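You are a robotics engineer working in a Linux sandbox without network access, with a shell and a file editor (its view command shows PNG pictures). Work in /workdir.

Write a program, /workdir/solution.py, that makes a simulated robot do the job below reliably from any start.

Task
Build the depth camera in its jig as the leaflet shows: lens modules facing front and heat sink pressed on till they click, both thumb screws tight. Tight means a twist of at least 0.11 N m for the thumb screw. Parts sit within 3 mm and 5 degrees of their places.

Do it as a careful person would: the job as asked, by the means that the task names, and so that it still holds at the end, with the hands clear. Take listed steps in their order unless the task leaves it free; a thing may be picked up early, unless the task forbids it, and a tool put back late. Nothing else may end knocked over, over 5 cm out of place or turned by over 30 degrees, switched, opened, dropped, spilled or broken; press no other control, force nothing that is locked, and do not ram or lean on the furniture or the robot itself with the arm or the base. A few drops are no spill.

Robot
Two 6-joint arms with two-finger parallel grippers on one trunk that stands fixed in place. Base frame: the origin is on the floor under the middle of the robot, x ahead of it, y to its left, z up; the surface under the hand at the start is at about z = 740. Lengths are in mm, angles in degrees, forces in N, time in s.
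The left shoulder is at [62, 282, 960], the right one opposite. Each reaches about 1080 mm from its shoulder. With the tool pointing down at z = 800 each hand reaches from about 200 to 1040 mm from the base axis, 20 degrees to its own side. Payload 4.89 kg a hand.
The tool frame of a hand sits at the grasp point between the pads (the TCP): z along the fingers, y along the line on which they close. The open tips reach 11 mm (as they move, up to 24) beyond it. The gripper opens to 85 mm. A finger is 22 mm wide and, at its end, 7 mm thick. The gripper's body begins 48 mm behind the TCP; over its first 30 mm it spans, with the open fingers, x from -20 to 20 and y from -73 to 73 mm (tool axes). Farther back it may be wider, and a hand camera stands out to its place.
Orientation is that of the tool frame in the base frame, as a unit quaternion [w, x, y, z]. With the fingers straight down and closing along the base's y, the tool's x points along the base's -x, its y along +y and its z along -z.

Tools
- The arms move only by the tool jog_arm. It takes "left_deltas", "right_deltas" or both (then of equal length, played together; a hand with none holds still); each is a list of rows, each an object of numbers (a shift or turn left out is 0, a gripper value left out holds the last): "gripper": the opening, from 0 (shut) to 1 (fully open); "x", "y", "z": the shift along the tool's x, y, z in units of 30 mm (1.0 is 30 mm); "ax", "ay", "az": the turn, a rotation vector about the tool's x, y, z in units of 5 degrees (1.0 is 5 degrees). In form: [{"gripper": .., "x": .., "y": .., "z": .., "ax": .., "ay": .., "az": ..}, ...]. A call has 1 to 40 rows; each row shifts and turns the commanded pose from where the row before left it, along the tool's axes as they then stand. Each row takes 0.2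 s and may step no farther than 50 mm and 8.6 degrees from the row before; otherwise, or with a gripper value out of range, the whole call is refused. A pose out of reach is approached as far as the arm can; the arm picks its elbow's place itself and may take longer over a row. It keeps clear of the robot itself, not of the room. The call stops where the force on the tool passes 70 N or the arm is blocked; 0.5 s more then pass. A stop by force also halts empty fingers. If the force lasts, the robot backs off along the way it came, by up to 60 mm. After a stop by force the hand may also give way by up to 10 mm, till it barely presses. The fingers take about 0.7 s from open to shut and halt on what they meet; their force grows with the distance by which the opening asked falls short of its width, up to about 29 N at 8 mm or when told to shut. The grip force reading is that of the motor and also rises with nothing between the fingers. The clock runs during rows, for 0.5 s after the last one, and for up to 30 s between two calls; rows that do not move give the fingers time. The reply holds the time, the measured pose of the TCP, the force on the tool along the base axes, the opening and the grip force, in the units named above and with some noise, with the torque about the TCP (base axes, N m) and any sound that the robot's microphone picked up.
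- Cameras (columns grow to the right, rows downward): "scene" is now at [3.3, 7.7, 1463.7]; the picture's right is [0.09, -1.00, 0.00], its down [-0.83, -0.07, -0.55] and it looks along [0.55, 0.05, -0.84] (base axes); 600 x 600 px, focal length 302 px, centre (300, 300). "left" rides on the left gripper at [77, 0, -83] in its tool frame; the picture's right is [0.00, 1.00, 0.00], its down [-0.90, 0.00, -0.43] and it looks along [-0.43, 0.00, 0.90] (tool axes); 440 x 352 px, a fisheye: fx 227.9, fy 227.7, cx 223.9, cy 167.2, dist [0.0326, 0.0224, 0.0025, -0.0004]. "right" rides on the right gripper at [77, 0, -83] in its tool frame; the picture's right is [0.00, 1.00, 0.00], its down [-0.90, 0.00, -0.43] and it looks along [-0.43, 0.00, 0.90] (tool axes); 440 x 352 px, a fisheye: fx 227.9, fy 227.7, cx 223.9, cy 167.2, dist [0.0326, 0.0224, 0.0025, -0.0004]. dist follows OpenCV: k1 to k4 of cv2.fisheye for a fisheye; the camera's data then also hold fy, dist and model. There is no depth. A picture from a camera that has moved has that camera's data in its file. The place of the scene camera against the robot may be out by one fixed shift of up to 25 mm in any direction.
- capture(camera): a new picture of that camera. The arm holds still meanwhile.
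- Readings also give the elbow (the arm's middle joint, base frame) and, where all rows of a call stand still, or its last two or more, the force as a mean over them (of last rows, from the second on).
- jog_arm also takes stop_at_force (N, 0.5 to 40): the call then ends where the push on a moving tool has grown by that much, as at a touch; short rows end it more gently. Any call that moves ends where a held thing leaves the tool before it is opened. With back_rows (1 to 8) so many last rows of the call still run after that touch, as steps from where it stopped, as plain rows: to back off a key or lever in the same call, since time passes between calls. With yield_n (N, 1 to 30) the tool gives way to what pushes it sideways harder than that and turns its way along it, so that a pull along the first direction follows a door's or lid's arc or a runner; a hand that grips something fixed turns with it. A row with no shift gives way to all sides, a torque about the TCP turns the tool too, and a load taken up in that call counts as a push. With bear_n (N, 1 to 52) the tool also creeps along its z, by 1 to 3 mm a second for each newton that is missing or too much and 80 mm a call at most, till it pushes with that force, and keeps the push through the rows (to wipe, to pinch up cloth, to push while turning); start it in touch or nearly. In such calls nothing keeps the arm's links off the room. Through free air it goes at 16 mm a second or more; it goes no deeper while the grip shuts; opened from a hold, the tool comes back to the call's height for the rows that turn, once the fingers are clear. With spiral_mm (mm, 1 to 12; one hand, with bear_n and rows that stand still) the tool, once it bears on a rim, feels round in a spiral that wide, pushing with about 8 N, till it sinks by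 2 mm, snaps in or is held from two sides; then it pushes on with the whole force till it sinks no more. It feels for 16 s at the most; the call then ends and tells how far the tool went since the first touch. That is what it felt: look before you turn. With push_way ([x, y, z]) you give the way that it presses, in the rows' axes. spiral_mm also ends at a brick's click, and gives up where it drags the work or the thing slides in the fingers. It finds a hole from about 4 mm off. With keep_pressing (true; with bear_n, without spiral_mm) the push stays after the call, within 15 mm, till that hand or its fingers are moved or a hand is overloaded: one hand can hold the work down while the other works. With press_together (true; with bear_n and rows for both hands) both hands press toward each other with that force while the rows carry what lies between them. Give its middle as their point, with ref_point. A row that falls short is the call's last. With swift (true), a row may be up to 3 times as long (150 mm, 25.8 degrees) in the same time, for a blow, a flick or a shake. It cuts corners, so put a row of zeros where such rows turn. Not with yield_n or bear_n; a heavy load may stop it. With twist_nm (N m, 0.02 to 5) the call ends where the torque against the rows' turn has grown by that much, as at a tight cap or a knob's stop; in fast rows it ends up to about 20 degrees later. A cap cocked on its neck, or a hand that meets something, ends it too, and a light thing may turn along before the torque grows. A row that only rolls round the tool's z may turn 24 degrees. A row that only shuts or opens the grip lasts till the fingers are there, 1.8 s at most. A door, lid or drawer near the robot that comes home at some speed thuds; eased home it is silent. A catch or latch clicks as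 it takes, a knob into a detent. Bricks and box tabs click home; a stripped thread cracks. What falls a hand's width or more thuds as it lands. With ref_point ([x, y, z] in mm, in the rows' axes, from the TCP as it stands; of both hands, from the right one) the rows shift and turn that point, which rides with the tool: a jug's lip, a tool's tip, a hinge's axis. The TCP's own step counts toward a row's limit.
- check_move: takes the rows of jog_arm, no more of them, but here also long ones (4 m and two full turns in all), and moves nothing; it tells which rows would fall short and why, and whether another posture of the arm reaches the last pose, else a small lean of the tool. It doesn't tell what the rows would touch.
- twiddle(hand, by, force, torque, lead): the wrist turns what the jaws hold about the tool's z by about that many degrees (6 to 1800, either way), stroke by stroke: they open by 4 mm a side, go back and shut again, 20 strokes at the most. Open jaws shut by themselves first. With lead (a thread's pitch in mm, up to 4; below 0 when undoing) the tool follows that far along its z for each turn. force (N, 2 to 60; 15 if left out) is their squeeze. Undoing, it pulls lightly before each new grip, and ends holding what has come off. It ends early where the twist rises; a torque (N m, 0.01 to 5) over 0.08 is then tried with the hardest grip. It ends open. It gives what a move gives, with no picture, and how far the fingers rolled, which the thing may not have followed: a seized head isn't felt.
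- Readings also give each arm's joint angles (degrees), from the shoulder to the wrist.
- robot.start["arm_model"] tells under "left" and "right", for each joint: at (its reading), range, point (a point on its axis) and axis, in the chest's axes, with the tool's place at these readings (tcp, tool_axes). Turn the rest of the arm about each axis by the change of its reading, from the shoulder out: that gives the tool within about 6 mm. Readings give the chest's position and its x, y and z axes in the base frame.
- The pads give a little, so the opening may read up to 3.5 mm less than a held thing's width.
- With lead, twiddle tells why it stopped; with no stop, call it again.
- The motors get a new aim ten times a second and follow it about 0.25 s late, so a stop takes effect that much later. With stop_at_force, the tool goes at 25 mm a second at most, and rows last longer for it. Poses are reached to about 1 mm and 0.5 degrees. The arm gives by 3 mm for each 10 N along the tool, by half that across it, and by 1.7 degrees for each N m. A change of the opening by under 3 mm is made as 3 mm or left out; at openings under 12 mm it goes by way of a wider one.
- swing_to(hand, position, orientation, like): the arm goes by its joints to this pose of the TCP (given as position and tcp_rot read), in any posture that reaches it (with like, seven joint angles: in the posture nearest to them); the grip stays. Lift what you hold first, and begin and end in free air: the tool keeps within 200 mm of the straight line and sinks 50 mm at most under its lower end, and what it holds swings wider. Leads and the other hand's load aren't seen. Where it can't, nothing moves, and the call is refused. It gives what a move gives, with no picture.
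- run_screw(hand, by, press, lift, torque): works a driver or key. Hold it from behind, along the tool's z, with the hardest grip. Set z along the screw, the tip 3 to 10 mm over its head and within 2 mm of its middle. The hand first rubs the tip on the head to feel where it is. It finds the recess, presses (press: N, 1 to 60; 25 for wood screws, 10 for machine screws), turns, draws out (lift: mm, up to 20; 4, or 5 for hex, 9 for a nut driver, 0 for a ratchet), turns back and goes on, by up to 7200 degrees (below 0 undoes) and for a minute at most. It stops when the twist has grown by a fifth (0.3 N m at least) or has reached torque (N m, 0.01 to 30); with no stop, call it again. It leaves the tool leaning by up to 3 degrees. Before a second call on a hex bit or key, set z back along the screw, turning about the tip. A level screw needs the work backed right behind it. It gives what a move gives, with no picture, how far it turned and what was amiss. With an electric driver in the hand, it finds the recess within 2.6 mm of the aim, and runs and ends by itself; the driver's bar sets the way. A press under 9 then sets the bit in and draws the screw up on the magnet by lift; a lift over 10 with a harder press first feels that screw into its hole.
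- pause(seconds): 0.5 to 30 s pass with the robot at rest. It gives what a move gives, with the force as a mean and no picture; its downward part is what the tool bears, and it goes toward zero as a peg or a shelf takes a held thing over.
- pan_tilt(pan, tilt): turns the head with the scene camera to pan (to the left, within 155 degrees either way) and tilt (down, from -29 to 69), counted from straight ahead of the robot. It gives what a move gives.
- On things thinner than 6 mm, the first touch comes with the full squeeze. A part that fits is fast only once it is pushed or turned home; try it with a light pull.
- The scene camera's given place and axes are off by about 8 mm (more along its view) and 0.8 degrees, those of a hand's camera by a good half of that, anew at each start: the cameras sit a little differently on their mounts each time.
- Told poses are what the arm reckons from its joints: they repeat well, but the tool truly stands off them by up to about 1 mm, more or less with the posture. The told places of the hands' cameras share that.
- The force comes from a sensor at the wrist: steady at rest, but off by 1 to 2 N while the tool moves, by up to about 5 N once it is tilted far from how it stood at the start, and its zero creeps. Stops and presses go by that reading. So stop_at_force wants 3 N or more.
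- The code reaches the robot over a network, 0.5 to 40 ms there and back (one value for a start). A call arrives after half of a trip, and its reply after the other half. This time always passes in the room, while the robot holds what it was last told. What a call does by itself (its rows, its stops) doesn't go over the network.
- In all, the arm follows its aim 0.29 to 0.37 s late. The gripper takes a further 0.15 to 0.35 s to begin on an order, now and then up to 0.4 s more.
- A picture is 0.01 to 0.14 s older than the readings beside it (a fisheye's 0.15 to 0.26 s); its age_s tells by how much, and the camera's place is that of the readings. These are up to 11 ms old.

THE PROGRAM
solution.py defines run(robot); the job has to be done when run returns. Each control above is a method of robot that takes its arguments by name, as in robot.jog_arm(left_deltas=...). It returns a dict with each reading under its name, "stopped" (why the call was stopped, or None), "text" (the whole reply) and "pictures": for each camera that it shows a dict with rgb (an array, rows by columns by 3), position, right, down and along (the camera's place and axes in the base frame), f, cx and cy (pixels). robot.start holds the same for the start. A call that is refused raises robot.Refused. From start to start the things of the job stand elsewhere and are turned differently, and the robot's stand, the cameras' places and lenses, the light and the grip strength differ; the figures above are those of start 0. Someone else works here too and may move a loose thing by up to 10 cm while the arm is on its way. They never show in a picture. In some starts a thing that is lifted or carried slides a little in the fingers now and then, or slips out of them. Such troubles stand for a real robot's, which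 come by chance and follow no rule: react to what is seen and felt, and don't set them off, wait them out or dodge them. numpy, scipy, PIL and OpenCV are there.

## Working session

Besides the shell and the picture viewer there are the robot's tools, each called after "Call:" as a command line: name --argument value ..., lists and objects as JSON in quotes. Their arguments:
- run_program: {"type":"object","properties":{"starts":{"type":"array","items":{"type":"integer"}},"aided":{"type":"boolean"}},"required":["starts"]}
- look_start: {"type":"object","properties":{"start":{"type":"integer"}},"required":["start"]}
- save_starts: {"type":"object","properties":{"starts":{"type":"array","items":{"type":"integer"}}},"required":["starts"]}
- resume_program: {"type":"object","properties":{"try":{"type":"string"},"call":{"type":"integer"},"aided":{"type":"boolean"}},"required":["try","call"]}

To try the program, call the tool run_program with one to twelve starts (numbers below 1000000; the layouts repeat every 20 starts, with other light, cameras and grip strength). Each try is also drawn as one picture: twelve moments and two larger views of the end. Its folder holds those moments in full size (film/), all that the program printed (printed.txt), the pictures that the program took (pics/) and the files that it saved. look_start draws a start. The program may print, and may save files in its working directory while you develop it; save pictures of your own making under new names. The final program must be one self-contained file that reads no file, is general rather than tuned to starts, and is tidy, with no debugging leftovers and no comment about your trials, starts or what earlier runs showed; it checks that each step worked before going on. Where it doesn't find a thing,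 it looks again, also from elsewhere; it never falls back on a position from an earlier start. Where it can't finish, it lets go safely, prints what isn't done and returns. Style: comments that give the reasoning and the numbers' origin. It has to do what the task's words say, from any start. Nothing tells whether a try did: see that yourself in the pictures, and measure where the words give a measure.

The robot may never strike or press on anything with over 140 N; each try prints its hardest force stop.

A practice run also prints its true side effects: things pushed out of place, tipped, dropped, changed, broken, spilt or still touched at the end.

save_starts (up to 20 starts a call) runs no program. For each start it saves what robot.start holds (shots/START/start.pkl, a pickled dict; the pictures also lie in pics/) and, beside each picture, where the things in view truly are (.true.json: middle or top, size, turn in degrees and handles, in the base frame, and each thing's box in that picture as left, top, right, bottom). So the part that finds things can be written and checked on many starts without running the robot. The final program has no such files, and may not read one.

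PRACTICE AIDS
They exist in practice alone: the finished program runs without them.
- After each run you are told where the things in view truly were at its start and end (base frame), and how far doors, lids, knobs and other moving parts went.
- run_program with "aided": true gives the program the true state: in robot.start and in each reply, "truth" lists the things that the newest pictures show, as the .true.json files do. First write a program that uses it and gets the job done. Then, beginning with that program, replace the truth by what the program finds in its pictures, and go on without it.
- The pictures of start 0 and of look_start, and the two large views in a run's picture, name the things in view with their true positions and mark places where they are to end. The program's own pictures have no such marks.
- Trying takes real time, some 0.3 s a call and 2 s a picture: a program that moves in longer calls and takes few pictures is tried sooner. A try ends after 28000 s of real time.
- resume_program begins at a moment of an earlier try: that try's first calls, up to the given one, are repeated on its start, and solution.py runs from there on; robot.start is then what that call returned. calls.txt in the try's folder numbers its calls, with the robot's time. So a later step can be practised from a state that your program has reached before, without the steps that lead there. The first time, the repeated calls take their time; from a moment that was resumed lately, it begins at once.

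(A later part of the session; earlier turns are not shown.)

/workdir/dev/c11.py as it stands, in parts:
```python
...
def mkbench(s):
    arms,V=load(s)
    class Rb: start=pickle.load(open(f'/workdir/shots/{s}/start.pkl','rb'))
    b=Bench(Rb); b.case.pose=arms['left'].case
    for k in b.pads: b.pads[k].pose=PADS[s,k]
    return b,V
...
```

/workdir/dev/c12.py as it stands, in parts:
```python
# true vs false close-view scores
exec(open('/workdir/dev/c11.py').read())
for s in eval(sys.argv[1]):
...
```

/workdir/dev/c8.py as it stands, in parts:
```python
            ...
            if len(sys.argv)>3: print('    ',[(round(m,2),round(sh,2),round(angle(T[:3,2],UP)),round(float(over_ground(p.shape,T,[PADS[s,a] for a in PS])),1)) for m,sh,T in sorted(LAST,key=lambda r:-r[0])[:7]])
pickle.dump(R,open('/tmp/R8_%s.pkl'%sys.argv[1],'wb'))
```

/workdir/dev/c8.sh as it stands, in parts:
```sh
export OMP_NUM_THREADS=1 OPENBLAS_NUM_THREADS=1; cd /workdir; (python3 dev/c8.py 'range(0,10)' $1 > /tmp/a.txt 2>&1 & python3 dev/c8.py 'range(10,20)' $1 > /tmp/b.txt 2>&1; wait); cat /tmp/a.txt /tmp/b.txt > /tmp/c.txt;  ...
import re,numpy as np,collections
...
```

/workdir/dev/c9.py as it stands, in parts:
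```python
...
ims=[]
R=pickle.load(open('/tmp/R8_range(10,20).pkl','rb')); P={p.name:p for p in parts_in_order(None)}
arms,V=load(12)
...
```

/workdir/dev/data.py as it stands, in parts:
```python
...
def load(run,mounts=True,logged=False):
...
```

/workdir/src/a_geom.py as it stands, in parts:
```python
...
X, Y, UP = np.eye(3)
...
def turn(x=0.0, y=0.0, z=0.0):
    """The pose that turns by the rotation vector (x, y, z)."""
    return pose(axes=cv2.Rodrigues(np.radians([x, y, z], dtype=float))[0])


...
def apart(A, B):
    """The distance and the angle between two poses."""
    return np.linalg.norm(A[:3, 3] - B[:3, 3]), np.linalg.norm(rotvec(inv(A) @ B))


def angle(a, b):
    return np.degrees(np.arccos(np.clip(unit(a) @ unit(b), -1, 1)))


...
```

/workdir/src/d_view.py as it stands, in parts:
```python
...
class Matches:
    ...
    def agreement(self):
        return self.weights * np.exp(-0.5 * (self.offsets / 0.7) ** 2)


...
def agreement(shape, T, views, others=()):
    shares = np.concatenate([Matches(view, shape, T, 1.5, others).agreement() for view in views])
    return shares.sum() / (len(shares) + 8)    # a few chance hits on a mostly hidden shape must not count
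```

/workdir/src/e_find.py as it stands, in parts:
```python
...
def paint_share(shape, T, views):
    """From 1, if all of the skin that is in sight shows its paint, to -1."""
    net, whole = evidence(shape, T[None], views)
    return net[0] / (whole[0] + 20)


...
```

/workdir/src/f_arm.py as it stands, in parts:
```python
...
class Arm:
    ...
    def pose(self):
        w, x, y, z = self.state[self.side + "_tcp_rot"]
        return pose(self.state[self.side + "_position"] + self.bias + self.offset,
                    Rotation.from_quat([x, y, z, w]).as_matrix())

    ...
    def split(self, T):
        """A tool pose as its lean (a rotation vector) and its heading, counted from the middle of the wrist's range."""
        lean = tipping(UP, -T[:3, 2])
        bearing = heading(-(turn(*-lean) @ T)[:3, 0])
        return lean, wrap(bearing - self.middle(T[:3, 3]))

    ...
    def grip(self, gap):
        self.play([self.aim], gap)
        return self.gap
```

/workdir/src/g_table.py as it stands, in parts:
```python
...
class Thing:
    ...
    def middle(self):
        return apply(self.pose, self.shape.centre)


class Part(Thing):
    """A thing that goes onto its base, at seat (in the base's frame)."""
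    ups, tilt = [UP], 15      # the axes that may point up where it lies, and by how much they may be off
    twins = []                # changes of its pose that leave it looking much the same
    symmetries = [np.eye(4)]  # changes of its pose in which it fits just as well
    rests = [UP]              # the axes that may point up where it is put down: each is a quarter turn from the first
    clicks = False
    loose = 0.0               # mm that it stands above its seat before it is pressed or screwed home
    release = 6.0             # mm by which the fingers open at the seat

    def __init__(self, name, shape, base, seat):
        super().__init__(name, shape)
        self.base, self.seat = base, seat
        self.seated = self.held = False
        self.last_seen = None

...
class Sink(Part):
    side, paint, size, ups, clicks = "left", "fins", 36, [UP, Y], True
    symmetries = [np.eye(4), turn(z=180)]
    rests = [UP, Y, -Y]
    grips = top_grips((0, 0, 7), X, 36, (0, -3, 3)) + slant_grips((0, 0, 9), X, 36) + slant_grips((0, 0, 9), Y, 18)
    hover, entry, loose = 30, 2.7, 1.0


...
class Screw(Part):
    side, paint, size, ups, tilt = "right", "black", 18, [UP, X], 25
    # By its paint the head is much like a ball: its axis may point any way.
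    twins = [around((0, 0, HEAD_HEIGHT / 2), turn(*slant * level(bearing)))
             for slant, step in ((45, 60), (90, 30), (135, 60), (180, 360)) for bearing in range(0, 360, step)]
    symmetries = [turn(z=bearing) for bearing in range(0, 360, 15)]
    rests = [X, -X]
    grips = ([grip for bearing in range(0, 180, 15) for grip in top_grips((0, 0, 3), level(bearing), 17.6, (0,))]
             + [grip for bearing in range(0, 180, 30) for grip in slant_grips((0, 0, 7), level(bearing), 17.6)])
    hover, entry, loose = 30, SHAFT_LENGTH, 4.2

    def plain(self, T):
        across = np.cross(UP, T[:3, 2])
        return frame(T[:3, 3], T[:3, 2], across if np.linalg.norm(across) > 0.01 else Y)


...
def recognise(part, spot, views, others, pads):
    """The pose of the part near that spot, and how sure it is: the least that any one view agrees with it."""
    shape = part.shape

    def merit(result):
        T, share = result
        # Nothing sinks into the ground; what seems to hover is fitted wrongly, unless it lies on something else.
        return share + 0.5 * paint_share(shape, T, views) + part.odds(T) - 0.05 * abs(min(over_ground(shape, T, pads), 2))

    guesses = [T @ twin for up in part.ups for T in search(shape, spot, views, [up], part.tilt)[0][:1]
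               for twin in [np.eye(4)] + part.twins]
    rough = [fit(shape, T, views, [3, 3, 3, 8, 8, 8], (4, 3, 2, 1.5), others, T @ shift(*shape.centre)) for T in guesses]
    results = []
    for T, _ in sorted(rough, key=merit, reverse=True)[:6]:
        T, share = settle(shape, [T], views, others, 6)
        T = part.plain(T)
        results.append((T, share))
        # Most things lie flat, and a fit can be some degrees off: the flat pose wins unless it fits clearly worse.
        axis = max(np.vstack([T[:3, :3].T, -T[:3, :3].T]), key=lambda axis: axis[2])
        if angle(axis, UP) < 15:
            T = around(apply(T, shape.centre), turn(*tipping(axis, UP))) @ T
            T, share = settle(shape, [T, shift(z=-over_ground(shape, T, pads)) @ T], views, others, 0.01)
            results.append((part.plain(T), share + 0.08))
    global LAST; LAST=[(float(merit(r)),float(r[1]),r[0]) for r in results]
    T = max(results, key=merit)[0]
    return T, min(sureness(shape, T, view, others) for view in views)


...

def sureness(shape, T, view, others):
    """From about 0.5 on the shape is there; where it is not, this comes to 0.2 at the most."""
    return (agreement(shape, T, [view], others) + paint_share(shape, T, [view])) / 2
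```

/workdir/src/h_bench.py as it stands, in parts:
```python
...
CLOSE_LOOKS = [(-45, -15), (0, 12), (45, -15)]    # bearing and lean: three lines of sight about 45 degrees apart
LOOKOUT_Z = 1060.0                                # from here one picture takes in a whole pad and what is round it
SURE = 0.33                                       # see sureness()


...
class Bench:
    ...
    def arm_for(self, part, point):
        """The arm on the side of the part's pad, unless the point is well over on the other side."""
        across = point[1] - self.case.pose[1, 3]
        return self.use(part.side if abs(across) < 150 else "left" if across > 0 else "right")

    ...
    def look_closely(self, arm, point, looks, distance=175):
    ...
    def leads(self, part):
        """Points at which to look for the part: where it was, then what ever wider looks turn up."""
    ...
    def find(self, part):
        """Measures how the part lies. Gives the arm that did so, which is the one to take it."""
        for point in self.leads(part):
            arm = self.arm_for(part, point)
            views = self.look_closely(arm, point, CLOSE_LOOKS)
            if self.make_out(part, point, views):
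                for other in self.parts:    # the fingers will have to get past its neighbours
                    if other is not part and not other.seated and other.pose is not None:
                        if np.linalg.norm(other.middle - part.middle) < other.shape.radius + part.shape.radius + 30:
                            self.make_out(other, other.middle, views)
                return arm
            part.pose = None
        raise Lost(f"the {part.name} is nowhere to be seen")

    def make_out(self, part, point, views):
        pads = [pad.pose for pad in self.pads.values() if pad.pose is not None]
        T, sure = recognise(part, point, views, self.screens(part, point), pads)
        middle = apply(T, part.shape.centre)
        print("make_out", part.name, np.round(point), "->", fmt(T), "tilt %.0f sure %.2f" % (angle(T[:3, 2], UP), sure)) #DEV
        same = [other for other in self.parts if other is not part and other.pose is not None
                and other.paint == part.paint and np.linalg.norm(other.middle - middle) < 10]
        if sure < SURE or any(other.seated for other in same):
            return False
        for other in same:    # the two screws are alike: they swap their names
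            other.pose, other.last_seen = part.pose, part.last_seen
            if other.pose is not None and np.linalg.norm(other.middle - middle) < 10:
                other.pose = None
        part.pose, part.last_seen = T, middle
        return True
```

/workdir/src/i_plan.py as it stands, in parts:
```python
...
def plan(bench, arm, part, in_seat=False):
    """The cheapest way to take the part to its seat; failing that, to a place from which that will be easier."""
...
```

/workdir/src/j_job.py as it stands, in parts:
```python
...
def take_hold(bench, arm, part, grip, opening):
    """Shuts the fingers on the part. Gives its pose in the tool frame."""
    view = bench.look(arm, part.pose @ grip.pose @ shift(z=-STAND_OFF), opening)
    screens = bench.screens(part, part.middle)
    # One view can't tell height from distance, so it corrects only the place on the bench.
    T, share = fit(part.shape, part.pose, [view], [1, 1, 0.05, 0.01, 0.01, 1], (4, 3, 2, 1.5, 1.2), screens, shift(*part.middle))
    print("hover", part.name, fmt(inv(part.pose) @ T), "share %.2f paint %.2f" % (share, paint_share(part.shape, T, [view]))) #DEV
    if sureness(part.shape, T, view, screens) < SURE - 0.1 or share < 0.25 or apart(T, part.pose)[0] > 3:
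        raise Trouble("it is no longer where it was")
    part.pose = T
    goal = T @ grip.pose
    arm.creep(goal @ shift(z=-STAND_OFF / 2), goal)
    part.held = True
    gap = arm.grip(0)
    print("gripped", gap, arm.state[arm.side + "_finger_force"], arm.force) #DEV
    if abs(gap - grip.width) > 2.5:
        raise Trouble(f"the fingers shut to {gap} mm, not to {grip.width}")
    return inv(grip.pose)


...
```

```bash
cd /workdir && python3 - <<'EOF'
p='src/g_table.py'; s=open(p).read()
s=s[:s.index('def sureness(')].rstrip()+'\n'
s=s.replace("    return T, min(sureness(shape, T, view, others) for view in views)\n","""    painted = paint_share(shape, T, views) > 0.2
    return T, painted * min(agreement(shape, T, [view], others) for view in views)
""")
s=s.replace("    clicks = False\n","    sure = 0.5                # the share of its edges that must agree in every view; look-alikes stay below it\n    clicks = False\n")
s=s.replace('''    symmetries = [np.eye(4), turn(z=180)]
''','''    sure = 0.6
    symmetries = [np.eye(4), turn(z=180)]
''')
s=s.replace('''    symmetries = [turn(z=bearing)''','''    sure = 0.43
    symmetries = [turn(z=bearing)''')
open(p,'w').write(s)
p='src/h_bench.py'; s=open(p).read()
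s=s.replace("SURE = 0.33                                       # see sureness()\n","")
s=s.replace('''        for point in self.leads(part):
            arm = self.arm_for(part, point)
            views = self.look_closely(arm, point, CLOSE_LOOKS)
            if self.make_out(part, point, views):
''','''        tried = []
        for point in self.leads(part):
            arm = self.arm_for(part, point)
            # A place that turns up again may hold the part half hidden: look from other sides, and ask for less.
            again = min(2, sum(np.linalg.norm((point - p)[:2]) < 20 for p in tried))
            tried.append(point)
            views = self.look_closely(arm, point, [(b + (0, 50, -50)[again], lean + 5 * again) for b, lean in CLOSE_LOOKS])
            if self.make_out(part, point, views, part.sure - 0.05 * again):
''')
s=s.replace("self.make_out(other, other.middle, views)","self.make_out(other, other.middle, views, other.sure - 0.15)")
s=s.replace("def make_out(self, part, point, views):","def make_out(self, part, point, views, needed):").replace("if sure < SURE or","if sure < needed or")
open(p,'w').write(s)
p='src/j_job.py'; s=open(p).read()
s=s.replace("if sureness(part.shape, T, view, screens) < SURE - 0.1 or share < 0.25 or apart(T, part.pose)[0] > 3:","if share < 0.3 or paint_share(part.shape, T, [view]) < 0 or apart(T, part.pose)[0] > 3:")
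open(p,'w').write(s)
EOF
cat > dev/c13.py <<'EOF'
# offline plans
exec(open('/workdir/dev/c11.py').read())
R={}
for k in('range(0,10)','range(10,20)'): R.update(pickle.load(open('/tmp/R8_%s.pkl'%k,'rb')))
Arm.reaches=lambda s,*g:True
_p=print
for s in eval(sys.argv[1]):
    b,V=mkbench(s)
    for p in b.parts:
        Ts=[T for (s2,n,tag),T in R.items() if s2==s and n==p.name.replace('right thumb','left thumb')]
        p.pose=Ts[-1 if p.name.startswith('right') else 0] if Ts else None
    for p in b.parts:
        for it in range(4):
            if p.pose is None: p.pose=p.home; break
            across=p.middle[1]-b.case.pose[1,3]; arm=b.arms[p.side if abs(across)<150 else 'left' if across>0 else 'right']
            L=[]; print=lambda *a:L.append(' '.join(map(str,a))); t0=time.time()
            try: pl=plan(b,arm,p)
            except Trouble as e: print=_p; print(s,e); p.pose=p.home; break
            print=_p
            if it or not pl.grip.seats or not pl.seating or pl.grip.cost or float(L[0].split('cost ')[1].split()[0])>25: print(s,'%.1fs'%(time.time()-t0),'tilt %.0f'%angle(p.pose[:3,2],UP),'gc',pl.grip.cost,__import__('re').sub(r'\] \[[^\]]*\]',']',L[0])[5:],flush=True)
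            p.pose=pl.target
            if pl.seating: break
        p.seated=True
EOF
export OMP_NUM_THREADS=1; (python3 dev/c13.py 'range(0,10)' > /tmp/a.txt 2>&1 & python3 dev/c13.py 'range(10,20)' > /tmp/b.txt 2>&1; wait); cat /tmp/a.txt /tmp/b.txt | cut -c1-260
```

```text
0 0.1s tilt 4 gc 0 circuit board cost 72 open 26 seating True pick [778.65, 350.12, 774.04] lean 4 roll -86 end [692.48, 30.29, 788.5] lean 0 roll -69 room 7.7
0 3.8s tilt 0 gc 0 red lens module cost 67 open 35.6 seating True pick [558.5, 3.54, 770.68] lean 0 roll -64 end [658.74, 60.36, 790.38] lean 0 roll 110 room 6.4
0 1.4s tilt 0 gc 0 yellow lens module cost 67 open 35.6 seating True pick [586.98, 354.34, 775.58] lean 0 roll -103 end [658.68, 30.36, 790.3] lean 0 roll -68 room 6.2
0 2.0s tilt 0 gc 0 blue lens module cost 67 open 35.6 seating True pick [577.92, 273.56, 775.85] lean 0 roll 48 end [658.61, 0.36, 790.23] lean 0 roll 114 room 6.6
0 1.4s tilt 0 gc 0 heat sink cost 61 open 50 seating True pick [689.34, 344.22, 775.56] lean 0 roll -11 end [715.48, 30.24, 790.1] lean 0 roll 20 room 7.3
0 0.0s tilt 0 gc 0 face plate cost 66 open 18 seating True pick [554.27, -164.43, 794.38] lean 0 roll 73 end [639.4, 30.37, 803.17] lean 0 roll 63 room 17.0
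0 0.0s tilt 3 gc 0 cover cost 67 open 29.5 seating True pick [710.4, -133.63, 778.34] lean 3 roll -110 end [693.52, 30.22, 816.96] lean 0 roll -26 room 7.9
0 4.5s tilt 90 gc 16 left thumb screw cost 199 open 24.6 seating True pick [644.86, -237.19, 774.62] lean 30 roll 52 end [723.16, 64.71, 813.45] lean 60 roll -12 room 2.2
0 3.5s tilt 90 gc 16 right thumb screw cost 193 open 31.6 seating True pick [687.82, -233.98, 774.0] lean 30 roll 40 end [722.99, -15.29, 813.25] lean 60 roll -7 room 2.3
1 0.1s tilt 10 gc 0 circuit board cost 73 open 26 seating True pick [618.29, 164.18, 776.67] lean 10 roll 23 end [641.12, 29.68, 788.5] lean 0 roll 113 room 8.6
1 3.3s tilt 0 gc 0 red lens module cost 64 open 35.6 seating True pick [550.34, 161.61, 775.75] lean 0 roll 24 end [607.28, 59.63, 790.26] lean 0 roll -68 room 6.6
1 1.6s tilt 0 gc 0 blue lens module cost 66 open 35.6 seating True pick [544.18, 275.81, 775.74] lean 0 roll -79 end [607.35, -0.37, 790.25] lean 0 roll -64 room 6.5
1 1.5s tilt 0 gc 0 heat sink cost 61 open 50 seating True pick [635.26, 356.57, 775.02] lean 0 roll 2 end [664.12, 29.7, 790.13] lean 0 roll 22 room 6.8
1 0.0s tilt 0 gc 0 face plate cost 66 open 18 seating True pick [523.77, -206.06, 793.57] lean 0 roll 81 end [588.02, 29.61, 803.09] lean 0 roll 61 room 16.1
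1 0.0s tilt 3 gc 0 cover cost 68 open 29.5 seating True pick [487.75, -30.79, 777.01] lean 3 roll 5 end [642.12, 29.68, 816.96] lean 0 roll 153 room 11.5
1 8.2s tilt 0 gc 0 left thumb screw cost 63 open 31.6 seating True pick [599.41, -310.15, 788.12] lean 0 roll 3 end [692.07, 69.74, 817.41] lean 0 roll 2 room 2.8
1 3.3s tilt 90 gc 16 right thumb screw cost 192 open 31.6 seating True pick [681.19, -346.96, 774.25] lean 30 roll -51 end [673.88, -20.85, 813.4] lean 60 roll 8 room 2.7
2 0.0s tilt 0 gc 0 circuit board cost 65 open 26 seating True pick [638.58, 178.86, 783.71] lean 0 roll 64 end [691.64, -19.76, 788.51] lean 0 roll -65 room 6.2
2 1.8s tilt 0 gc 0 red lens module cost 66 open 35.6 seating True pick [539.81, 153.15, 775.49] lean 0 roll -83 end [657.79, 10.18, 790.4] lean 0 roll -66 room 6.3
2 1.4s tilt 0 gc 0 yellow lens module cost 63 open 35.6 seating True pick [572.23, 298.17, 775.49] lean 0 roll -4 end [657.85, -19.82, 790.36] lean 0 roll -64 room 6.2
2 1.5s tilt 0 gc 0 blue lens module cost 66 open 35.6 seating True pick [548.45, 217.64, 775.2] lean 0 roll -90 end [657.9, -49.82, 790.32] lean 0 roll -62 room 5.9
2 1.9s tilt 0 gc 0 heat sink cost 61 open 50 seating True pick [658.97, 268.48, 775.41] lean 0 roll -6 end [714.65, -19.72, 790.07] lean 0 roll 24 room 7.2
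2 0.0s tilt 0 gc 0 face plate cost 66 open 18 seating True pick [586.69, -233.47, 794.43] lean 0 roll 78 end [638.58, -19.88, 803.25] lean 0 roll 66 room 17.0
2 0.0s tilt 0 gc 0 cover cost 61 open 29.5 seating True pick [719.48, -201.05, 778.82] lean 0 roll 3 end [692.72, -19.8, 816.96] lean 0 roll -22 room 9.3
2 7.8s tilt 0 gc 0 left thumb screw cost 61 open 31.6 seating True pick [660.88, -344.11, 788.96] lean 0 roll 6 end [742.65, 20.29, 817.32] lean 0 roll 7 room 3.6
2 7.4s tilt 0 gc 0 right thumb screw cost 62 open 31.6 seating True pick [728.44, -332.18, 781.68] lean 0 roll 34 end [742.79, -59.71, 817.21] lean 0 roll -3 room 5.2
3 0.0s tilt 13 gc 0 circuit board cost 72 open 26 seating True pick [599.22, 144.28, 782.12] lean 13 roll 23 end [542.08, -20.43, 788.5] lean 0 roll 121 room 6.3
3 2.6s tilt 0 gc 0 red lens module cost 66 open 35.6 seating True pick [433.64, 139.14, 775.22] lean 0 roll -30 end [508.23, 9.52, 790.28] lean 0 roll 120 room 6.0
3 1.8s tilt 0 gc 0 yellow lens module cost 67 open 35.6 seating True pick [481.33, 304.95, 775.6] lean 0 roll -110 end [508.28, -20.48, 790.25] lean 0 roll -58 room 6.3
3 1.4s tilt 0 gc 0 blue lens module cost 66 open 35.6 seating True pick [462.2, 242.71, 775.54] lean 0 roll -101 end [508.32, -50.48, 790.22] lean 0 roll -55 room 6.3
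3 1.7s tilt 0 gc 0 heat sink cost 62 open 50 seating True pick [560.05, 268.99, 775.52] lean 0 roll 11 end [565.08, -20.39, 790.13] lean 0 roll 30 room 7.4
3 0.1s tilt 0 gc 0 face plate cost 66 open 18 seating True pick [415.18, -258.7, 793.94] lean 0 roll 88 end [488.98, -20.52, 803.09] lean 0 roll 60 room 16.5
3 0.0s tilt 0 gc 0 cover cost 62 open 29.5 seating True pick [508.06, -226.48, 778.56] lean 0 roll 31 end [543.07, -20.45, 816.96] lean 0 roll -27 room 9.0
3 8.0s tilt 0 gc 0 left thumb screw cost 61 open 31.6 seating True pick [493.25, -360.96, 788.6] lean 0 roll -5 end [593.02, 19.62, 817.45] lean 0 roll 2 room 3.2
3 7.2s tilt 0 gc 0 right thumb screw cost 64 open 31.6 seating True pick [540.63, -340.26, 781.62] lean 0 roll -53 end [593.13, -60.38, 817.37] lean 0 roll -7 room 3.2
4 0.0s tilt 3 gc 0 circuit board cost 67 open 26 seating True pick [754.58, 468.34, 773.06] lean 3 roll 52 end [692.8, 29.81, 788.5] lean 0 roll 111 room 8.0
4 2.0s tilt 0 gc 0 red lens module cost 66 open 35.6 seating True pick [601.8, 288.12, 775.25] lean 0 roll -81 end [658.91, 59.71, 790.34] lean 0 roll -70 room 6.0
4 1.9s tilt 0 gc 0 yellow lens module cost 67 open 35.6 seating True pick [613.24, 388.25, 774.82] lean 0 roll -107 end [659.0, 29.71, 790.3] lean 0 roll -68 room 5.4
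4 1.4s tilt 0 gc 0 blue lens module cost 67 open 35.6 seating True pick [605.69, 323.68, 775.2] lean 0 roll -101 end [659.09, -0.29, 790.27] lean 0 roll -65 room 5.9
4 1.9s tilt 0 gc 0 heat sink cost 64 open 50 seating True pick [734.09, 375.32, 775.15] lean 0 roll -71 end [715.8, 29.88, 790.1] lean 0 roll 21 room 6.9
4 0.0s tilt 0 gc 0 face plate cost 65 open 18 seating True pick [603.91, -176.85, 794.51] lean 0 roll 73 end [639.71, 29.63, 803.16] lean 0 roll 63 room 17.1
4 0.0s tilt 0 gc 0 cover cost 61 open 29.5 seating True pick [719.45, -138.49, 778.98] lean 0 roll -2 end [693.83, 29.78, 816.96] lean 0 roll -25 room 9.4
4 7.6s tilt 0 gc 0 left thumb screw cost 61 open 31.6 seating True pick [666.85, -289.42, 788.69] lean 0 roll 0 end [743.71, 69.94, 817.39] lean 0 roll 4 room 3.3
4 6.1s tilt 162 gc 30 right thumb screw cost 296 open 31.6 seating False pick [727.59, -365.32, 766.04] lean 48 roll 88 end [735.09, -204.2, 768.84] lean 60 roll 83 room 1.5
4 3.8s tilt 90 gc 16 right thumb screw cost 191 open 31.6 seating True pick [735.09, -238.27, 775.04] lean 30 roll -94 end [723.55, -15.59, 813.31] lean 60 roll -6 room 3.4
5 0.1s tilt 6 gc 0 circuit board cost 69 open 26 seating True pick [414.24, 101.27, 775.67] lean 6 roll 52 end [542.18, 80.19, 788.5] lean 0 roll 112 room 9.8
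5 2.0s tilt 90 gc 24 red lens module cost 103 open 35.6 seating False pick [394.67, 237.94, 771.38] lean 30 roll 103 end [503.71, 422.64, 768.16] lean 60 roll 42 room 4.9
5 2.0s tilt 0 gc 0 red lens module cost 66 open 35.6 seating True pick [492.35, 402.95, 775.29] lean 0 roll 44 end [508.32, 110.12, 790.28] lean 0 roll 111 room 6.0
5 1.9s tilt 0 gc 0 yellow lens module cost 67 open 35.6 seating True pick [453.67, 437.21, 774.78] lean 0 roll 49 end [508.38, 80.12, 790.27] lean 0 roll 114 room 5.5
5 1.8s tilt 0 gc 0 blue lens module cost 63 open 35.6 seating True pick [427.77, 393.28, 775.3] lean 0 roll -21 end [508.44, 50.12, 790.26] lean 0 roll -64 room 6.0
5 1.8s tilt 0 gc 0 heat sink cost 62 open 50 seating True pick [551.14, 404.51, 775.06] lean 0 roll -32 end [565.18, 80.24, 790.12] lean 0 roll 21 room 6.8
5 0.0s tilt 0 gc 0 face plate cost 65 open 18 seating True pick [395.73, -147.75, 795.08] lean 0 roll 70 end [489.09, 80.07, 803.11] lean 0 roll 52 room 17.7
5 0.0s tilt 3 gc 0 cover cost 68 open 29.5 seating True pick [536.83, -91.85, 778.17] lean 3 roll -120 end [543.19, 80.18, 816.96] lean 0 roll -35 room 7.7
5 6.9s tilt 180 gc 30 left thumb screw cost 307 open 31.6 seating False pick [477.95, -208.75, 774.34] lean 30 roll -10 end [530.35, -157.68, 768.87] lean 60 roll 75 room 2.7
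5 4.1s tilt 90 gc 16 left thumb screw cost 192 open 31.6 seating True pick [530.35, -191.75, 775.08] lean 30 roll 79 end [598.53, 140.72, 813.41] lean 60 roll 39 room 3.4
5 8.1s tilt 0 gc 0 right thumb screw cost 61 open 31.6 seating True pick [532.55, -250.3, 788.71] lean 0 roll -4 end [593.27, 40.29, 817.37] lean 0 roll 0 room 3.3
6 0.1s tilt 4 gc 0 circuit board cost 68 open 26 seating True pick [461.09, 177.4, 776.65] lean 4 roll -48 end [591.78, 130.6, 788.5] lean 0 roll -74 room 10.9
6 1.9s tilt 0 gc 0 red lens module cost 67 open 35.6 seating True pick [509.4, 325.33, 775.97] lean 0 roll -99 end [557.88, 160.49, 790.4] lean 0 roll -76 room 6.8
6 1.6s tilt 0 gc 0 yellow lens module cost 67 open 35.6 seating True pick [519.83, 454.97, 775.7] lean 0 roll 64 end [557.98, 130.49, 790.29] lean 0 roll 107 room 6.3
6 1.8s tilt 0 gc 0 blue lens module cost 67 open 35.6 seating True pick [514.71, 390.12, 776.32] lean 0 roll -108 end [558.07, 100.49, 790.17] lean 0 roll -70 room 7.0
6 1.9s tilt 0 gc 0 heat sink cost 62 open 50 seating True pick [622.82, 446.76, 775.02] lean 0 roll -21 end [614.78, 130.67, 790.11] lean 0 roll 15 room 6.7
6 0.0s tilt 0 gc 0 face plate cost 65 open 18 seating True pick [451.32, -81.0, 794.36] lean 0 roll 59 end [538.69, 130.38, 803.14] lean 0 roll 52 room 17.0
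6 0.0s tilt 3 gc 0 cover cost 65 open 29.5 seating True pick [607.02, -52.59, 777.83] lean 3 roll 49 end [592.8, 130.5, 816.96] lean 0 roll -36 room 7.3
6 7.2s tilt 0 gc 0 left thumb screw cost 62 open 31.6 seating True pick [517.0, -192.0, 788.46] lean 0 roll 4 end [642.67, 170.66, 817.51] lean 0 roll -6 room 3.1
6 7.0s tilt 0 gc 0 right thumb screw cost 62 open 31.6 seating True pick [576.8, -196.88, 788.56] lean 0 roll 5 end [642.93, 90.66, 817.21] lean 0 roll -1 room 3.1
7 0.0s tilt 0 gc 0 circuit board cost 64 open 26 seating True pick [524.76, 81.51, 770.65] lean 0 roll -29 end [692.19, 79.32, 788.5] lean 0 roll -72 room 6.1
7 2.8s tilt 0 gc 0 red lens module cost 65 open 35.6 seating True pick [615.96, 241.54, 775.81] lean 0 roll -47 end [658.39, 109.31, 790.36] lean 0 roll -74 room 6.6
7 1.7s tilt 0 gc 0 yellow lens module cost 65 open 35.6 seating True pick [535.57, 343.68, 775.61] lean 0 roll -58 end [658.39, 79.31, 790.33] lean 0 roll -72 room 6.3
7 2.2s tilt 0 gc 0 blue lens module cost 65 open 35.6 seating True pick [575.8, 292.63, 775.31] lean 0 roll -52 end [658.39, 49.31, 790.3] lean 0 roll -69 room 6.1
7 1.8s tilt 0 gc 0 heat sink cost 62 open 50 seating True pick [616.78, 407.27, 775.35] lean 0 roll 26 end [715.19, 79.32, 790.08] lean 0 roll 17 room 7.2
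7 0.0s tilt 0 gc 0 face plate cost 65 open 18 seating True pick [621.05, -153.26, 794.93] lean 0 roll 74 end [639.12, 79.3, 803.21] lean 0 roll 59 room 17.5
7 0.0s tilt 0 gc 0 cover cost 62 open 29.5 seating True pick [721.89, -159.19, 779.1] lean 0 roll -14 end [693.25, 79.29, 816.96] lean 0 roll -29 room 9.6
7 7.5s tilt 0 gc 0 left thumb screw cost 69 open 31.6 seating True pick [710.83, -256.86, 780.88] lean 0 roll 12 end [743.24, 119.29, 817.35] lean 0 roll 1 room 1.4
7 7.3s tilt 0 gc 0 right thumb screw cost 62 open 31.6 seating True pick [750.08, -265.7, 788.39] lean 0 roll -2 end [743.25, 39.29, 817.27] lean 0 roll 5 room 3.0
8 0.0s tilt 10 gc 0 circuit board cost 67 open 26 seating True pick [724.64, 306.73, 777.7] lean 10 roll -27 end [641.45, 130.06, 788.5] lean 0 roll -75 room 9.0
8 3.9s tilt 19 gc 0 red lens module cost 89 open 28.6 seating True pick [563.88, 223.84, 771.83] lean 19 roll 5 end [607.6, 160.0, 790.41] lean 0 roll -77 room 2.3
8 1.7s tilt 0 gc 0 yellow lens module cost 67 open 35.6 seating True pick [555.88, 484.65, 775.81] lean 0 roll 66 end [607.65, 130.0, 790.34] lean 0 roll 106 room 6.5
8 1.7s tilt 0 gc 0 blue lens module cost 67 open 35.6 seating True pick [553.86, 419.67, 775.68] lean 0 roll -107 end [607.7, 100.0, 790.27] lean 0 roll -72 room 6.4
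8 1.8s tilt 0 gc 0 heat sink cost 61 open 50 seating True pick [659.23, 482.13, 774.94] lean 0 roll -20 end [664.45, 130.09, 790.08] lean 0 roll 14 room 6.7
8 0.0s tilt 0 gc 0 face plate cost 65 open 18 seating True pick [489.22, -107.07, 794.07] lean 0 roll 80 end [588.38, 129.94, 803.22] lean 0 roll 54 room 16.7
8 0.0s tilt 0 gc 0 cover cost 66 open 29.5 seating True pick [639.48, -56.38, 778.81] lean 0 roll -125 end [642.51, 129.99, 816.96] lean 0 roll -34 room 9.3
8 7.5s tilt 0 gc 0 left thumb screw cost 63 open 31.6 seating True pick [583.1, -195.35, 788.3] lean 0 roll 5 end [692.45, 170.07, 817.39] lean 0 roll -4 room 2.9
8 7.9s tilt 0 gc 0 right thumb screw cost 63 open 31.6 seating True pick [641.88, -183.3, 788.27] lean 0 roll 5 end [692.58, 90.07, 817.21] lean 0 roll 1 room 2.9
9 0.1s tilt 4 gc 0 circuit board cost 67 open 26 seating True pick [703.97, 426.68, 773.43] lean 4 roll 77 end [742.36, 30.55, 788.5] lean 0 roll -70 room 8.1
9 2.6s tilt 0 gc 0 red lens module cost 65 open 35.6 seating True pick [607.52, 129.15, 770.37] lean 0 roll 11 end [708.49, 60.47, 790.31] lean 0 roll 109 room 5.3
9 1.5s tilt 0 gc 0 yellow lens module cost 67 open 35.6 seating True pick [596.68, 339.48, 775.04] lean 0 roll -93 end [708.56, 30.47, 790.27] lean 0 roll -69 room 5.8
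9 1.6s tilt 0 gc 0 blue lens module cost 66 open 35.6 seating True pick [599.86, 274.67, 775.5] lean 0 roll -86 end [708.63, 0.47, 790.24] lean 0 roll -67 room 6.3
9 1.7s tilt 0 gc 0 heat sink cost 61 open 50 seating True pick [699.75, 345.22, 774.38] lean 0 roll -2 end [765.36, 30.6, 790.11] lean 0 roll 19 room 6.2
9 0.0s tilt 0 gc 0 face plate cost 66 open 18 seating True pick [554.62, -186.11, 794.44] lean 0 roll 75 end [689.26, 30.4, 803.12] lean 0 roll 65 room 17.1
9 0.0s tilt 0 gc 0 cover cost 66 open 29.5 seating True pick [701.43, -185.5, 778.92] lean 0 roll -125 end [743.37, 30.52, 816.96] lean 0 roll -24 room 9.4
9 3.8s tilt 90 gc 16 left thumb screw cost 189 open 31.6 seating True pick [648.7, -261.12, 775.21] lean 30 roll 54 end [772.87, 65.13, 813.43] lean 60 roll -10 room 3.6
9 8.6s tilt 0 gc 0 right thumb screw cost 62 open 31.6 seating True pick [682.57, -299.3, 788.52] lean 0 roll 1 end [793.46, -9.37, 817.33] lean 0 roll -5 room 3.1
10 0.1s tilt 5 gc 0 circuit board cost 67 open 26 seating True pick [559.93, 339.64, 773.86] lean 5 roll -74 end [741.25, -20.32, 788.5] lean 0 roll -67 room 8.3
10 3.0s tilt 0 gc 0 red lens module cost 74 open 28.6 seating True pick [656.38, 163.34, 775.43] lean 0 roll 35 end [707.4, 9.63, 790.36] lean 0 roll 112 room 2.7
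10 1.4s tilt 0 gc 0 yellow lens module cost 67 open 35.6 seating True pick [630.24, 285.44, 775.09] lean 0 roll -103 end [707.45, -20.37, 790.29] lean 0 roll -66 room 5.8
10 2.2s tilt 0 gc 0 blue lens module cost 66 open 35.6 seating True pick [652.33, 208.25, 775.21] lean 0 roll -33 end [707.49, -50.37, 790.21] lean 0 roll 116 room 6.0
10 1.9s tilt 0 gc 0 heat sink cost 62 open 50 seating True pick [715.81, 318.64, 774.45] lean 0 roll 18 end [764.25, -20.28, 790.11] lean 0 roll 23 room 6.2
10 0.0s tilt 0 gc 0 face plate cost 66 open 18 seating True pick [601.7, -258.2, 793.78] lean 0 roll 88 end [688.16, -20.43, 803.14] lean 0 roll 68 room 16.4
10 0.0s tilt 0 gc 0 cover cost 65 open 29.5 seating True pick [747.79, -243.09, 779.12] lean 0 roll 97 end [742.27, -20.38, 816.96] lean 0 roll -21 room 9.6
10 8.0s tilt 0 gc 0 left thumb screw cost 61 open 31.6 seating True pick [677.96, -362.04, 788.62] lean 0 roll 7 end [792.21, 19.7, 817.46] lean 0 roll -7 room 3.3
10 7.9s tilt 0 gc 0 right thumb screw cost 63 open 31.6 seating True pick [738.3, -360.64, 788.12] lean 0 roll 6 end [792.33, -60.3, 817.27] lean 0 roll -2 room 2.8
11 0.0s tilt 4 gc 0 circuit board cost 66 open 26 seating True pick [762.53, 357.34, 773.65] lean 4 roll -16 end [642.09, 30.7, 788.5] lean 0 roll 113 room 8.4
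11 3.3s tilt 0 gc 0 red lens module cost 66 open 35.6 seating True pick [563.34, 148.52, 770.43] lean 0 roll -79 end [608.26, 60.67, 790.32] lean 0 roll -69 room 6.2
11 1.9s tilt 0 gc 0 yellow lens module cost 67 open 35.6 seating True pick [570.7, 383.92, 775.35] lean 0 roll -107 end [608.29, 30.67, 790.25] lean 0 roll -66 room 6.0
11 1.5s tilt 0 gc 0 blue lens module cost 67 open 35.6 seating True pick [564.31, 319.11, 775.63] lean 0 roll -99 end [608.31, 0.67, 790.19] lean 0 roll -64 room 6.4
11 1.6s tilt 0 gc 0 heat sink cost 62 open 50 seating True pick [673.55, 373.64, 774.33] lean 0 roll -14 end [665.09, 30.72, 790.13] lean 0 roll 22 room 6.0
11 0.0s tilt 0 gc 0 face plate cost 65 open 18 seating True pick [530.09, -173.57, 793.71] lean 0 roll 69 end [588.99, 30.63, 803.09] lean 0 roll 61 room 16.3
11 0.1s tilt 3 gc 0 cover cost 69 open 29.5 seating True pick [691.4, -125.73, 777.47] lean 3 roll -21 end [643.09, 30.64, 816.96] lean 0 roll 153 room 6.9
11 8.2s tilt 0 gc 0 left thumb screw cost 63 open 31.6 seating True pick [588.75, -288.28, 788.11] lean 0 roll 0 end [693.05, 70.68, 817.49] lean 0 roll 2 room 2.7
11 7.7s tilt 0 gc 6 right thumb screw cost 174 open 31.6 seating True pick [616.69, -281.06, 773.07] lean 60 roll 149 end [697.42, 6.81, 813.09] lean 60 roll 51 room 4.7
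12 0.1s tilt 12 gc 0 circuit board cost 69 open 26 seating True pick [773.38, 139.56, 779.08] lean 12 roll -31 end [741.37, -18.56, 788.5] lean 0 roll 113 room 8.4
12 2.2s tilt 38 gc 0 red lens module cost 75 open 32 seating False pick [607.38, 164.31, 771.33] lean 23 roll 80 end [677.5, 249.58, 774.66] lean 15 roll 3 room 4.5
12 2.0s tilt 0 gc 0 red lens module cost 66 open 35.6 seating True pick [669.42, 249.58, 775.22] lean 0 roll -87 end [707.66, 11.53, 790.42] lean 0 roll -68 room 5.5
12 2.0s tilt 0 gc 0 yellow lens module cost 66 open 35.6 seating True pick [677.98, 333.31, 775.67] lean 0 roll 24 end [707.57, -18.47, 790.28] lean 0 roll 114 room 6.3
12 1.8s tilt 0 gc 0 blue lens module cost 67 open 35.6 seating True pick [648.02, 288.47, 775.96] lean 0 roll -108 end [707.49, -48.47, 790.13] lean 0 roll -64 room 6.7
12 2.0s tilt 0 gc 0 heat sink cost 62 open 50 seating True pick [765.98, 318.39, 774.95] lean 0 roll -21 end [764.37, -18.63, 790.11] lean 0 roll 22 room 6.7
12 0.0s tilt 0 gc 0 face plate cost 66 open 18 seating True pick [554.09, -213.35, 794.2] lean 0 roll 86 end [688.28, -18.48, 803.13] lean 0 roll 68 room 16.9
12 0.0s tilt 0 gc 0 cover cost 67 open 29.5 seating True pick [690.08, -206.22, 778.99] lean 0 roll -156 end [742.39, -18.7, 816.96] lean 0 roll -21 room 9.5
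12 3.4s tilt 90 gc 16 left thumb screw cost 191 open 31.6 seating True pick [666.48, -355.26, 770.37] lean 30 roll 102 end [772.07, 15.79, 813.55] lean 60 roll -8 room 3.7
12 8.1s tilt 0 gc 0 right thumb screw cost 62 open 31.6 seating True pick [695.33, -309.28, 788.63] lean 0 roll 2 end [792.28, -58.84, 817.18] lean 0 roll -2 room 3.2
13 0.0s tilt 0 gc 0 circuit board cost 67 open 26 seating True pick [566.54, -63.37, 770.78] lean 0 roll 56 end [741.71, -69.9, 788.5] lean 0 roll 117 room 6.3
13 1.5s tilt 0 gc 0 red lens module cost 67 open 35.6 seating True pick [552.21, 94.11, 775.25] lean 0 roll 100 end [707.88, -39.93, 790.27] lean 0 roll -64 room 6.2
13 1.4s tilt 0 gc 0 yellow lens module cost 67 open 35.6 seating True pick [603.21, 257.8, 775.32] lean 0 roll -100 end [707.91, -69.93, 790.29] lean 0 roll -62 room 6.0
13 1.4s tilt 0 gc 0 blue lens module cost 66 open 35.6 seating True pick [588.57, 194.39, 774.86] lean 0 roll -94 end [707.94, -99.93, 790.31] lean 0 roll -60 room 5.7
13 1.5s tilt 0 gc 0 heat sink cost 61 open 50 seating True pick [703.66, 234.53, 774.39] lean 0 roll -9 end [764.71, -69.87, 790.11] lean 0 roll 26 room 6.1
13 0.0s tilt 0 gc 0 face plate cost 66 open 18 seating True pick [585.26, -268.56, 794.14] lean 0 roll 77 end [688.62, -69.94, 803.15] lean 0 roll 72 room 16.8
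13 0.0s tilt 0 gc 0 cover cost 188 open 29.5 seating True pick [906.86, -419.05, 774.27] lean 0 roll 65 end [742.74, -69.87, 816.96] lean 0 roll -17 room 9.8
13 7.9s tilt 0 gc 0 left thumb screw cost 62 open 31.6 seating True pick [637.71, -386.15, 788.48] lean 0 roll -5 end [792.7, -29.83, 817.33] lean 0 roll -4 room 3.1
13 2.2s tilt 86 gc 16 right thumb screw cost 187 open 31.6 seating True pick [657.33, -389.29, 776.36] lean 26 roll 0 end [798.22, -89.41, 813.36] lean 60 roll 60 room 4.6
14 0.0s tilt 11 gc 0 circuit board cost 72 open 26 seating True pick [694.43, 241.49, 782.12] lean 11 roll 74 end [641.24, 30.97, 788.51] lean 0 roll -67 room 6.7
14 2.4s tilt 0 gc 0 red lens module cost 65 open 35.6 seating True pick [557.63, 218.61, 775.07] lean 0 roll -64 end [607.41, 60.92, 790.48] lean 0 roll -68 room 5.8
14 1.3s tilt 0 gc 0 yellow lens module cost 67 open 35.6 seating True pick [510.47, 358.81, 775.25] lean 0 roll -101 end [607.45, 30.92, 790.4] lean 0 roll -66 room 5.9
14 2.0s tilt 0 gc 0 blue lens module cost 66 open 35.6 seating True pick [537.26, 280.29, 775.22] lean 0 roll -70 end [607.49, 0.92, 790.32] lean 0 roll -64 room 5.9
14 1.3s tilt 0 gc 0 heat sink cost 61 open 50 seating True pick [614.4, 374.04, 775.65] lean 0 roll 9 end [664.25, 31.0, 790.04] lean 0 roll 22 room 7.5
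14 0.0s tilt 0 gc 0 face plate cost 66 open 18 seating True pick [587.6, -201.62, 793.68] lean 0 roll 77 end [588.2, 30.86, 803.32] lean 0 roll 61 room 16.2
14 0.0s tilt 3 gc 0 cover cost 68 open 29.5 seating True pick [483.0, -33.08, 776.96] lean 3 roll 117 end [642.35, 30.9, 816.96] lean 0 roll -27 room 11.6
14 6.6s tilt 0 gc 0 left thumb screw cost 62 open 31.6 seating True pick [653.45, -344.39, 781.76] lean 0 roll -54 end [692.3, 70.96, 817.32] lean 0 roll 2 room 6.6
14 6.8s tilt 0 gc 0 right thumb screw cost 66 open 31.6 seating True pick [724.4, -334.21, 781.49] lean 0 roll -56 end [692.41, -9.04, 817.11] lean 0 roll -8 room 2.7
15 0.0s tilt 0 gc 0 circuit board cost 64 open 26 seating True pick [584.28, 36.59, 771.31] lean 0 roll -31 end [742.87, -19.57, 788.5] lean 0 roll -67 room 6.8
15 2.3s tilt 0 gc 0 red lens module cost 64 open 35.6 seating True pick [608.79, 166.06, 775.78] lean 0 roll -34 end [709.03, 10.39, 790.32] lean 0 roll -68 room 6.7
15 1.4s tilt 0 gc 0 yellow lens module cost 63 open 35.6 seating True pick [617.0, 330.31, 775.3] lean 0 roll 1 end [709.07, -19.61, 790.26] lean 0 roll -66 room 6.0
15 1.4s tilt 0 gc 0 blue lens module cost 66 open 35.6 seating True pick [617.57, 253.08, 775.68] lean 0 roll -87 end [709.1, -49.61, 790.2] lean 0 roll -64 room 6.4
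15 1.4s tilt 0 gc 0 heat sink cost 65 open 50 seating True pick [706.16, 329.52, 775.88] lean 0 roll 89 end [765.87, -19.54, 790.12] lean 0 roll 23 room 7.6
15 0.0s tilt 0 gc 0 face plate cost 67 open 18 seating True pick [583.41, -269.36, 795.16] lean 0 roll -67 end [689.77, -19.66, 803.1] lean 0 roll -112 room 17.8
15 0.0s tilt 0 gc 0 cover cost 67 open 29.5 seating True pick [653.89, -198.96, 778.91] lean 0 roll 12 end [743.87, -19.63, 816.96] lean 0 roll 159 room 9.4
15 7.8s tilt 0 gc 0 left thumb screw cost 61 open 31.6 seating True pick [695.79, -332.67, 788.76] lean 0 roll 4 end [793.82, 20.43, 817.48] lean 0 roll -7 room 3.3
15 7.4s tilt 0 gc 0 right thumb screw cost 68 open 31.6 seating True pick [764.94, -320.07, 782.1] lean 0 roll -42 end [793.92, -59.57, 817.31] lean 0 roll -2 room 1.9
16 0.0s tilt 15 gc 0 circuit board cost 78 open 26 seating True pick [726.25, 232.63, 781.46] lean 15 roll 95 end [692.4, 79.71, 788.5] lean 0 roll -72 room 6.4
16 2.3s tilt 21 gc 0 red lens module cost 74 open 35.6 seating True pick [559.33, 168.28, 771.18] lean 21 roll -98 end [658.6, 109.7, 790.33] lean 0 roll -74 room 3.9
16 1.3s tilt 0 gc 0 yellow lens module cost 67 open 35.6 seating True pick [559.58, 365.27, 775.54] lean 0 roll -97 end [658.61, 79.7, 790.32] lean 0 roll -72 room 6.2
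16 1.6s tilt 0 gc 0 blue lens module cost 66 open 35.6 seating True pick [562.27, 300.34, 775.18] lean 0 roll -89 end [658.61, 49.7, 790.31] lean 0 roll -69 room 5.9
16 1.6s tilt 0 gc 0 heat sink cost 61 open 50 seating True pick [654.1, 364.06, 774.49] lean 0 roll -11 end [715.41, 79.71, 790.09] lean 0 roll 17 room 6.2
16 0.0s tilt 0 gc 0 face plate cost 65 open 18 seating True pick [526.37, -108.78, 794.11] lean 0 roll 64 end [639.33, 79.7, 803.19] lean 0 roll 59 room 16.8
16 0.0s tilt 0 gc 0 cover cost 67 open 29.5 seating True pick [679.89, -114.16, 778.68] lean 0 roll -140 end [693.45, 79.7, 816.96] lean 0 roll -29 room 9.1
16 6.8s tilt 0 gc 0 left thumb screw cost 62 open 31.6 seating True pick [600.68, -217.14, 788.37] lean 0 roll -7 end [743.45, 119.71, 817.33] lean 0 roll 1 room 3.0
16 7.0s tilt 0 gc 0 right thumb screw cost 64 open 31.6 seating True pick [649.03, -227.39, 788.02] lean 0 roll -6 end [743.46, 39.71, 817.31] lean 0 roll 5 room 2.6
17 0.0s tilt 5 gc 0 circuit board cost 68 open 26 seating True pick [419.51, 178.45, 773.29] lean 5 roll -9 end [591.81, 80.89, 788.5] lean 0 roll 110 room 7.6
17 2.2s tilt 0 gc 0 red lens module cost 66 open 35.6 seating True pick [473.58, 285.77, 775.83] lean 0 roll 51 end [558.11, 110.99, 790.48] lean 0 roll 108 room 6.6
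17 1.6s tilt 0 gc 0 yellow lens module cost 67 open 35.6 seating True pick [479.04, 393.68, 775.54] lean 0 roll -109 end [558.01, 80.99, 790.33] lean 0 roll -69 room 6.2
17 1.4s tilt 0 gc 0 blue lens module cost 67 open 35.6 seating True pick [475.7, 329.18, 775.94] lean 0 roll -99 end [557.92, 50.99, 790.19] lean 0 roll -66 room 6.7
17 1.4s tilt 0 gc 0 heat sink cost 62 open 50 seating True pick [582.01, 387.98, 775.3] lean 0 roll -14 end [614.81, 80.81, 790.08] lean 0 roll 19 room 7.0
17 0.0s tilt 0 gc 0 face plate cost 65 open 18 seating True pick [490.99, -107.56, 794.51] lean 0 roll 71 end [538.74, 80.99, 803.21] lean 0 roll 55 room 17.1
17 0.1s tilt 2 gc 0 cover cost 67 open 29.5 seating True pick [447.88, 31.7, 776.2] lean 2 roll -116 end [592.87, 80.75, 816.96] lean 0 roll -33 room 11.3
17 7.8s tilt 0 gc 0 left thumb screw cost 61 open 31.6 seating True pick [569.71, -209.8, 788.77] lean 0 roll 7 end [642.99, 120.59, 817.5] lean 0 roll -3 room 3.3
17 7.9s tilt 0 gc 0 right thumb screw cost 62 open 31.6 seating True pick [629.57, -207.35, 788.58] lean 0 roll 7 end [642.74, 40.6, 817.11] lean 0 roll 2 room 3.1
18 0.0s tilt 4 gc 0 circuit board cost 66 open 26 seating True pick [697.51, 410.21, 773.47] lean 4 roll -39 end [592.56, 79.42, 788.5] lean 0 roll -70 room 8.0
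18 4.8s tilt 0 gc 0 red lens module cost 65 open 35.6 seating True pick [474.8, 105.07, 770.16] lean 0 roll 44 end [558.78, 109.44, 790.37] lean 0 roll -71 room 5.9
18 1.4s tilt 0 gc 0 yellow lens module cost 67 open 35.6 seating True pick [500.62, 386.43, 775.18] lean 0 roll -99 end [558.76, 79.44, 790.33] lean 0 roll -69 room 5.7
18 1.7s tilt 0 gc 0 blue lens module cost 66 open 35.6 seating True pick [505.32, 321.59, 775.16] lean 0 roll -90 end [558.74, 49.44, 790.28] lean 0 roll -66 room 5.9
18 1.4s tilt 0 gc 0 heat sink cost 61 open 50 seating True pick [603.16, 393.74, 775.24] lean 0 roll -7 end [615.56, 79.4, 790.09] lean 0 roll 20 room 6.9
18 0.0s tilt 0 gc 0 face plate cost 65 open 18 seating True pick [507.05, -150.23, 794.49] lean 0 roll 79 end [539.49, 79.44, 803.2] lean 0 roll 55 room 17.1
18 0.0s tilt 0 gc 0 cover cost 67 open 29.5 seating True pick [609.81, -108.38, 778.68] lean 0 roll 22 end [593.61, 79.38, 816.96] lean 0 roll 147 room 9.2
18 6.9s tilt 0 gc 0 left thumb screw cost 62 open 31.6 seating True pick [608.94, -263.4, 781.24] lean 0 roll -47 end [643.64, 119.34, 817.37] lean 0 roll -3 room 5.6
18 7.0s tilt 0 gc 0 right thumb screw cost 64 open 31.6 seating True pick [669.22, -254.74, 781.49] lean 0 roll -33 end [643.58, 39.34, 817.25] lean 0 roll 2 room 2.9
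19 0.0s tilt 0 gc 0 circuit board cost 67 open 26 seating True pick [518.59, 130.22, 784.03] lean 0 roll -44 end [592.73, -70.21, 788.5] lean 0 roll 122 room 7.1
19 1.9s tilt 0 gc 0 red lens module cost 65 open 35.6 seating True pick [439.75, 113.1, 775.44] lean 0 roll -68 end [558.87, -40.28, 790.23] lean 0 roll -59 room 6.3
19 1.4s tilt 0 gc 0 yellow lens module cost 66 open 35.6 seating True pick [441.96, 243.05, 775.16] lean 0 roll -84 end [558.93, -70.28, 790.25] lean 0 roll -56 room 5.9
19 1.5s tilt 0 gc 0 blue lens module cost 65 open 35.6 seating True pick [440.85, 178.11, 775.36] lean 0 roll -76 end [558.99, -100.28, 790.26] lean 0 roll -54 room 6.1
19 1.6s tilt 0 gc 0 heat sink cost 61 open 50 seating True pick [545.26, 241.54, 774.22] lean 0 roll 4 end [615.73, -70.17, 790.13] lean 0 roll 31 room 6.0
19 0.0s tilt 0 gc 0 face plate cost 67 open 18 seating True pick [464.06, -279.08, 794.31] lean 0 roll 97 end [539.63, -70.32, 803.08] lean 0 roll 67 room 16.9
19 0.1s tilt 5 gc 0 cover cost 68 open 29.5 seating True pick [645.02, -248.99, 778.16] lean 5 roll 93 end [593.72, -70.2, 816.96] lean 0 roll -21 room 9.4
19 8.4s tilt 0 gc 0 left thumb screw cost 61 open 31.6 seating True pick [551.77, -373.08, 788.99] lean 0 roll -5 end [643.64, -30.1, 817.4] lean 0 roll 7 room 3.6
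19 2.5s tilt 90 gc 16 right thumb screw cost 187 open 31.6 seating True pick [654.13, -363.43, 775.29] lean 30 roll 14 end [623.41, -115.61, 813.43] lean 60 roll -1 room 3.6
```

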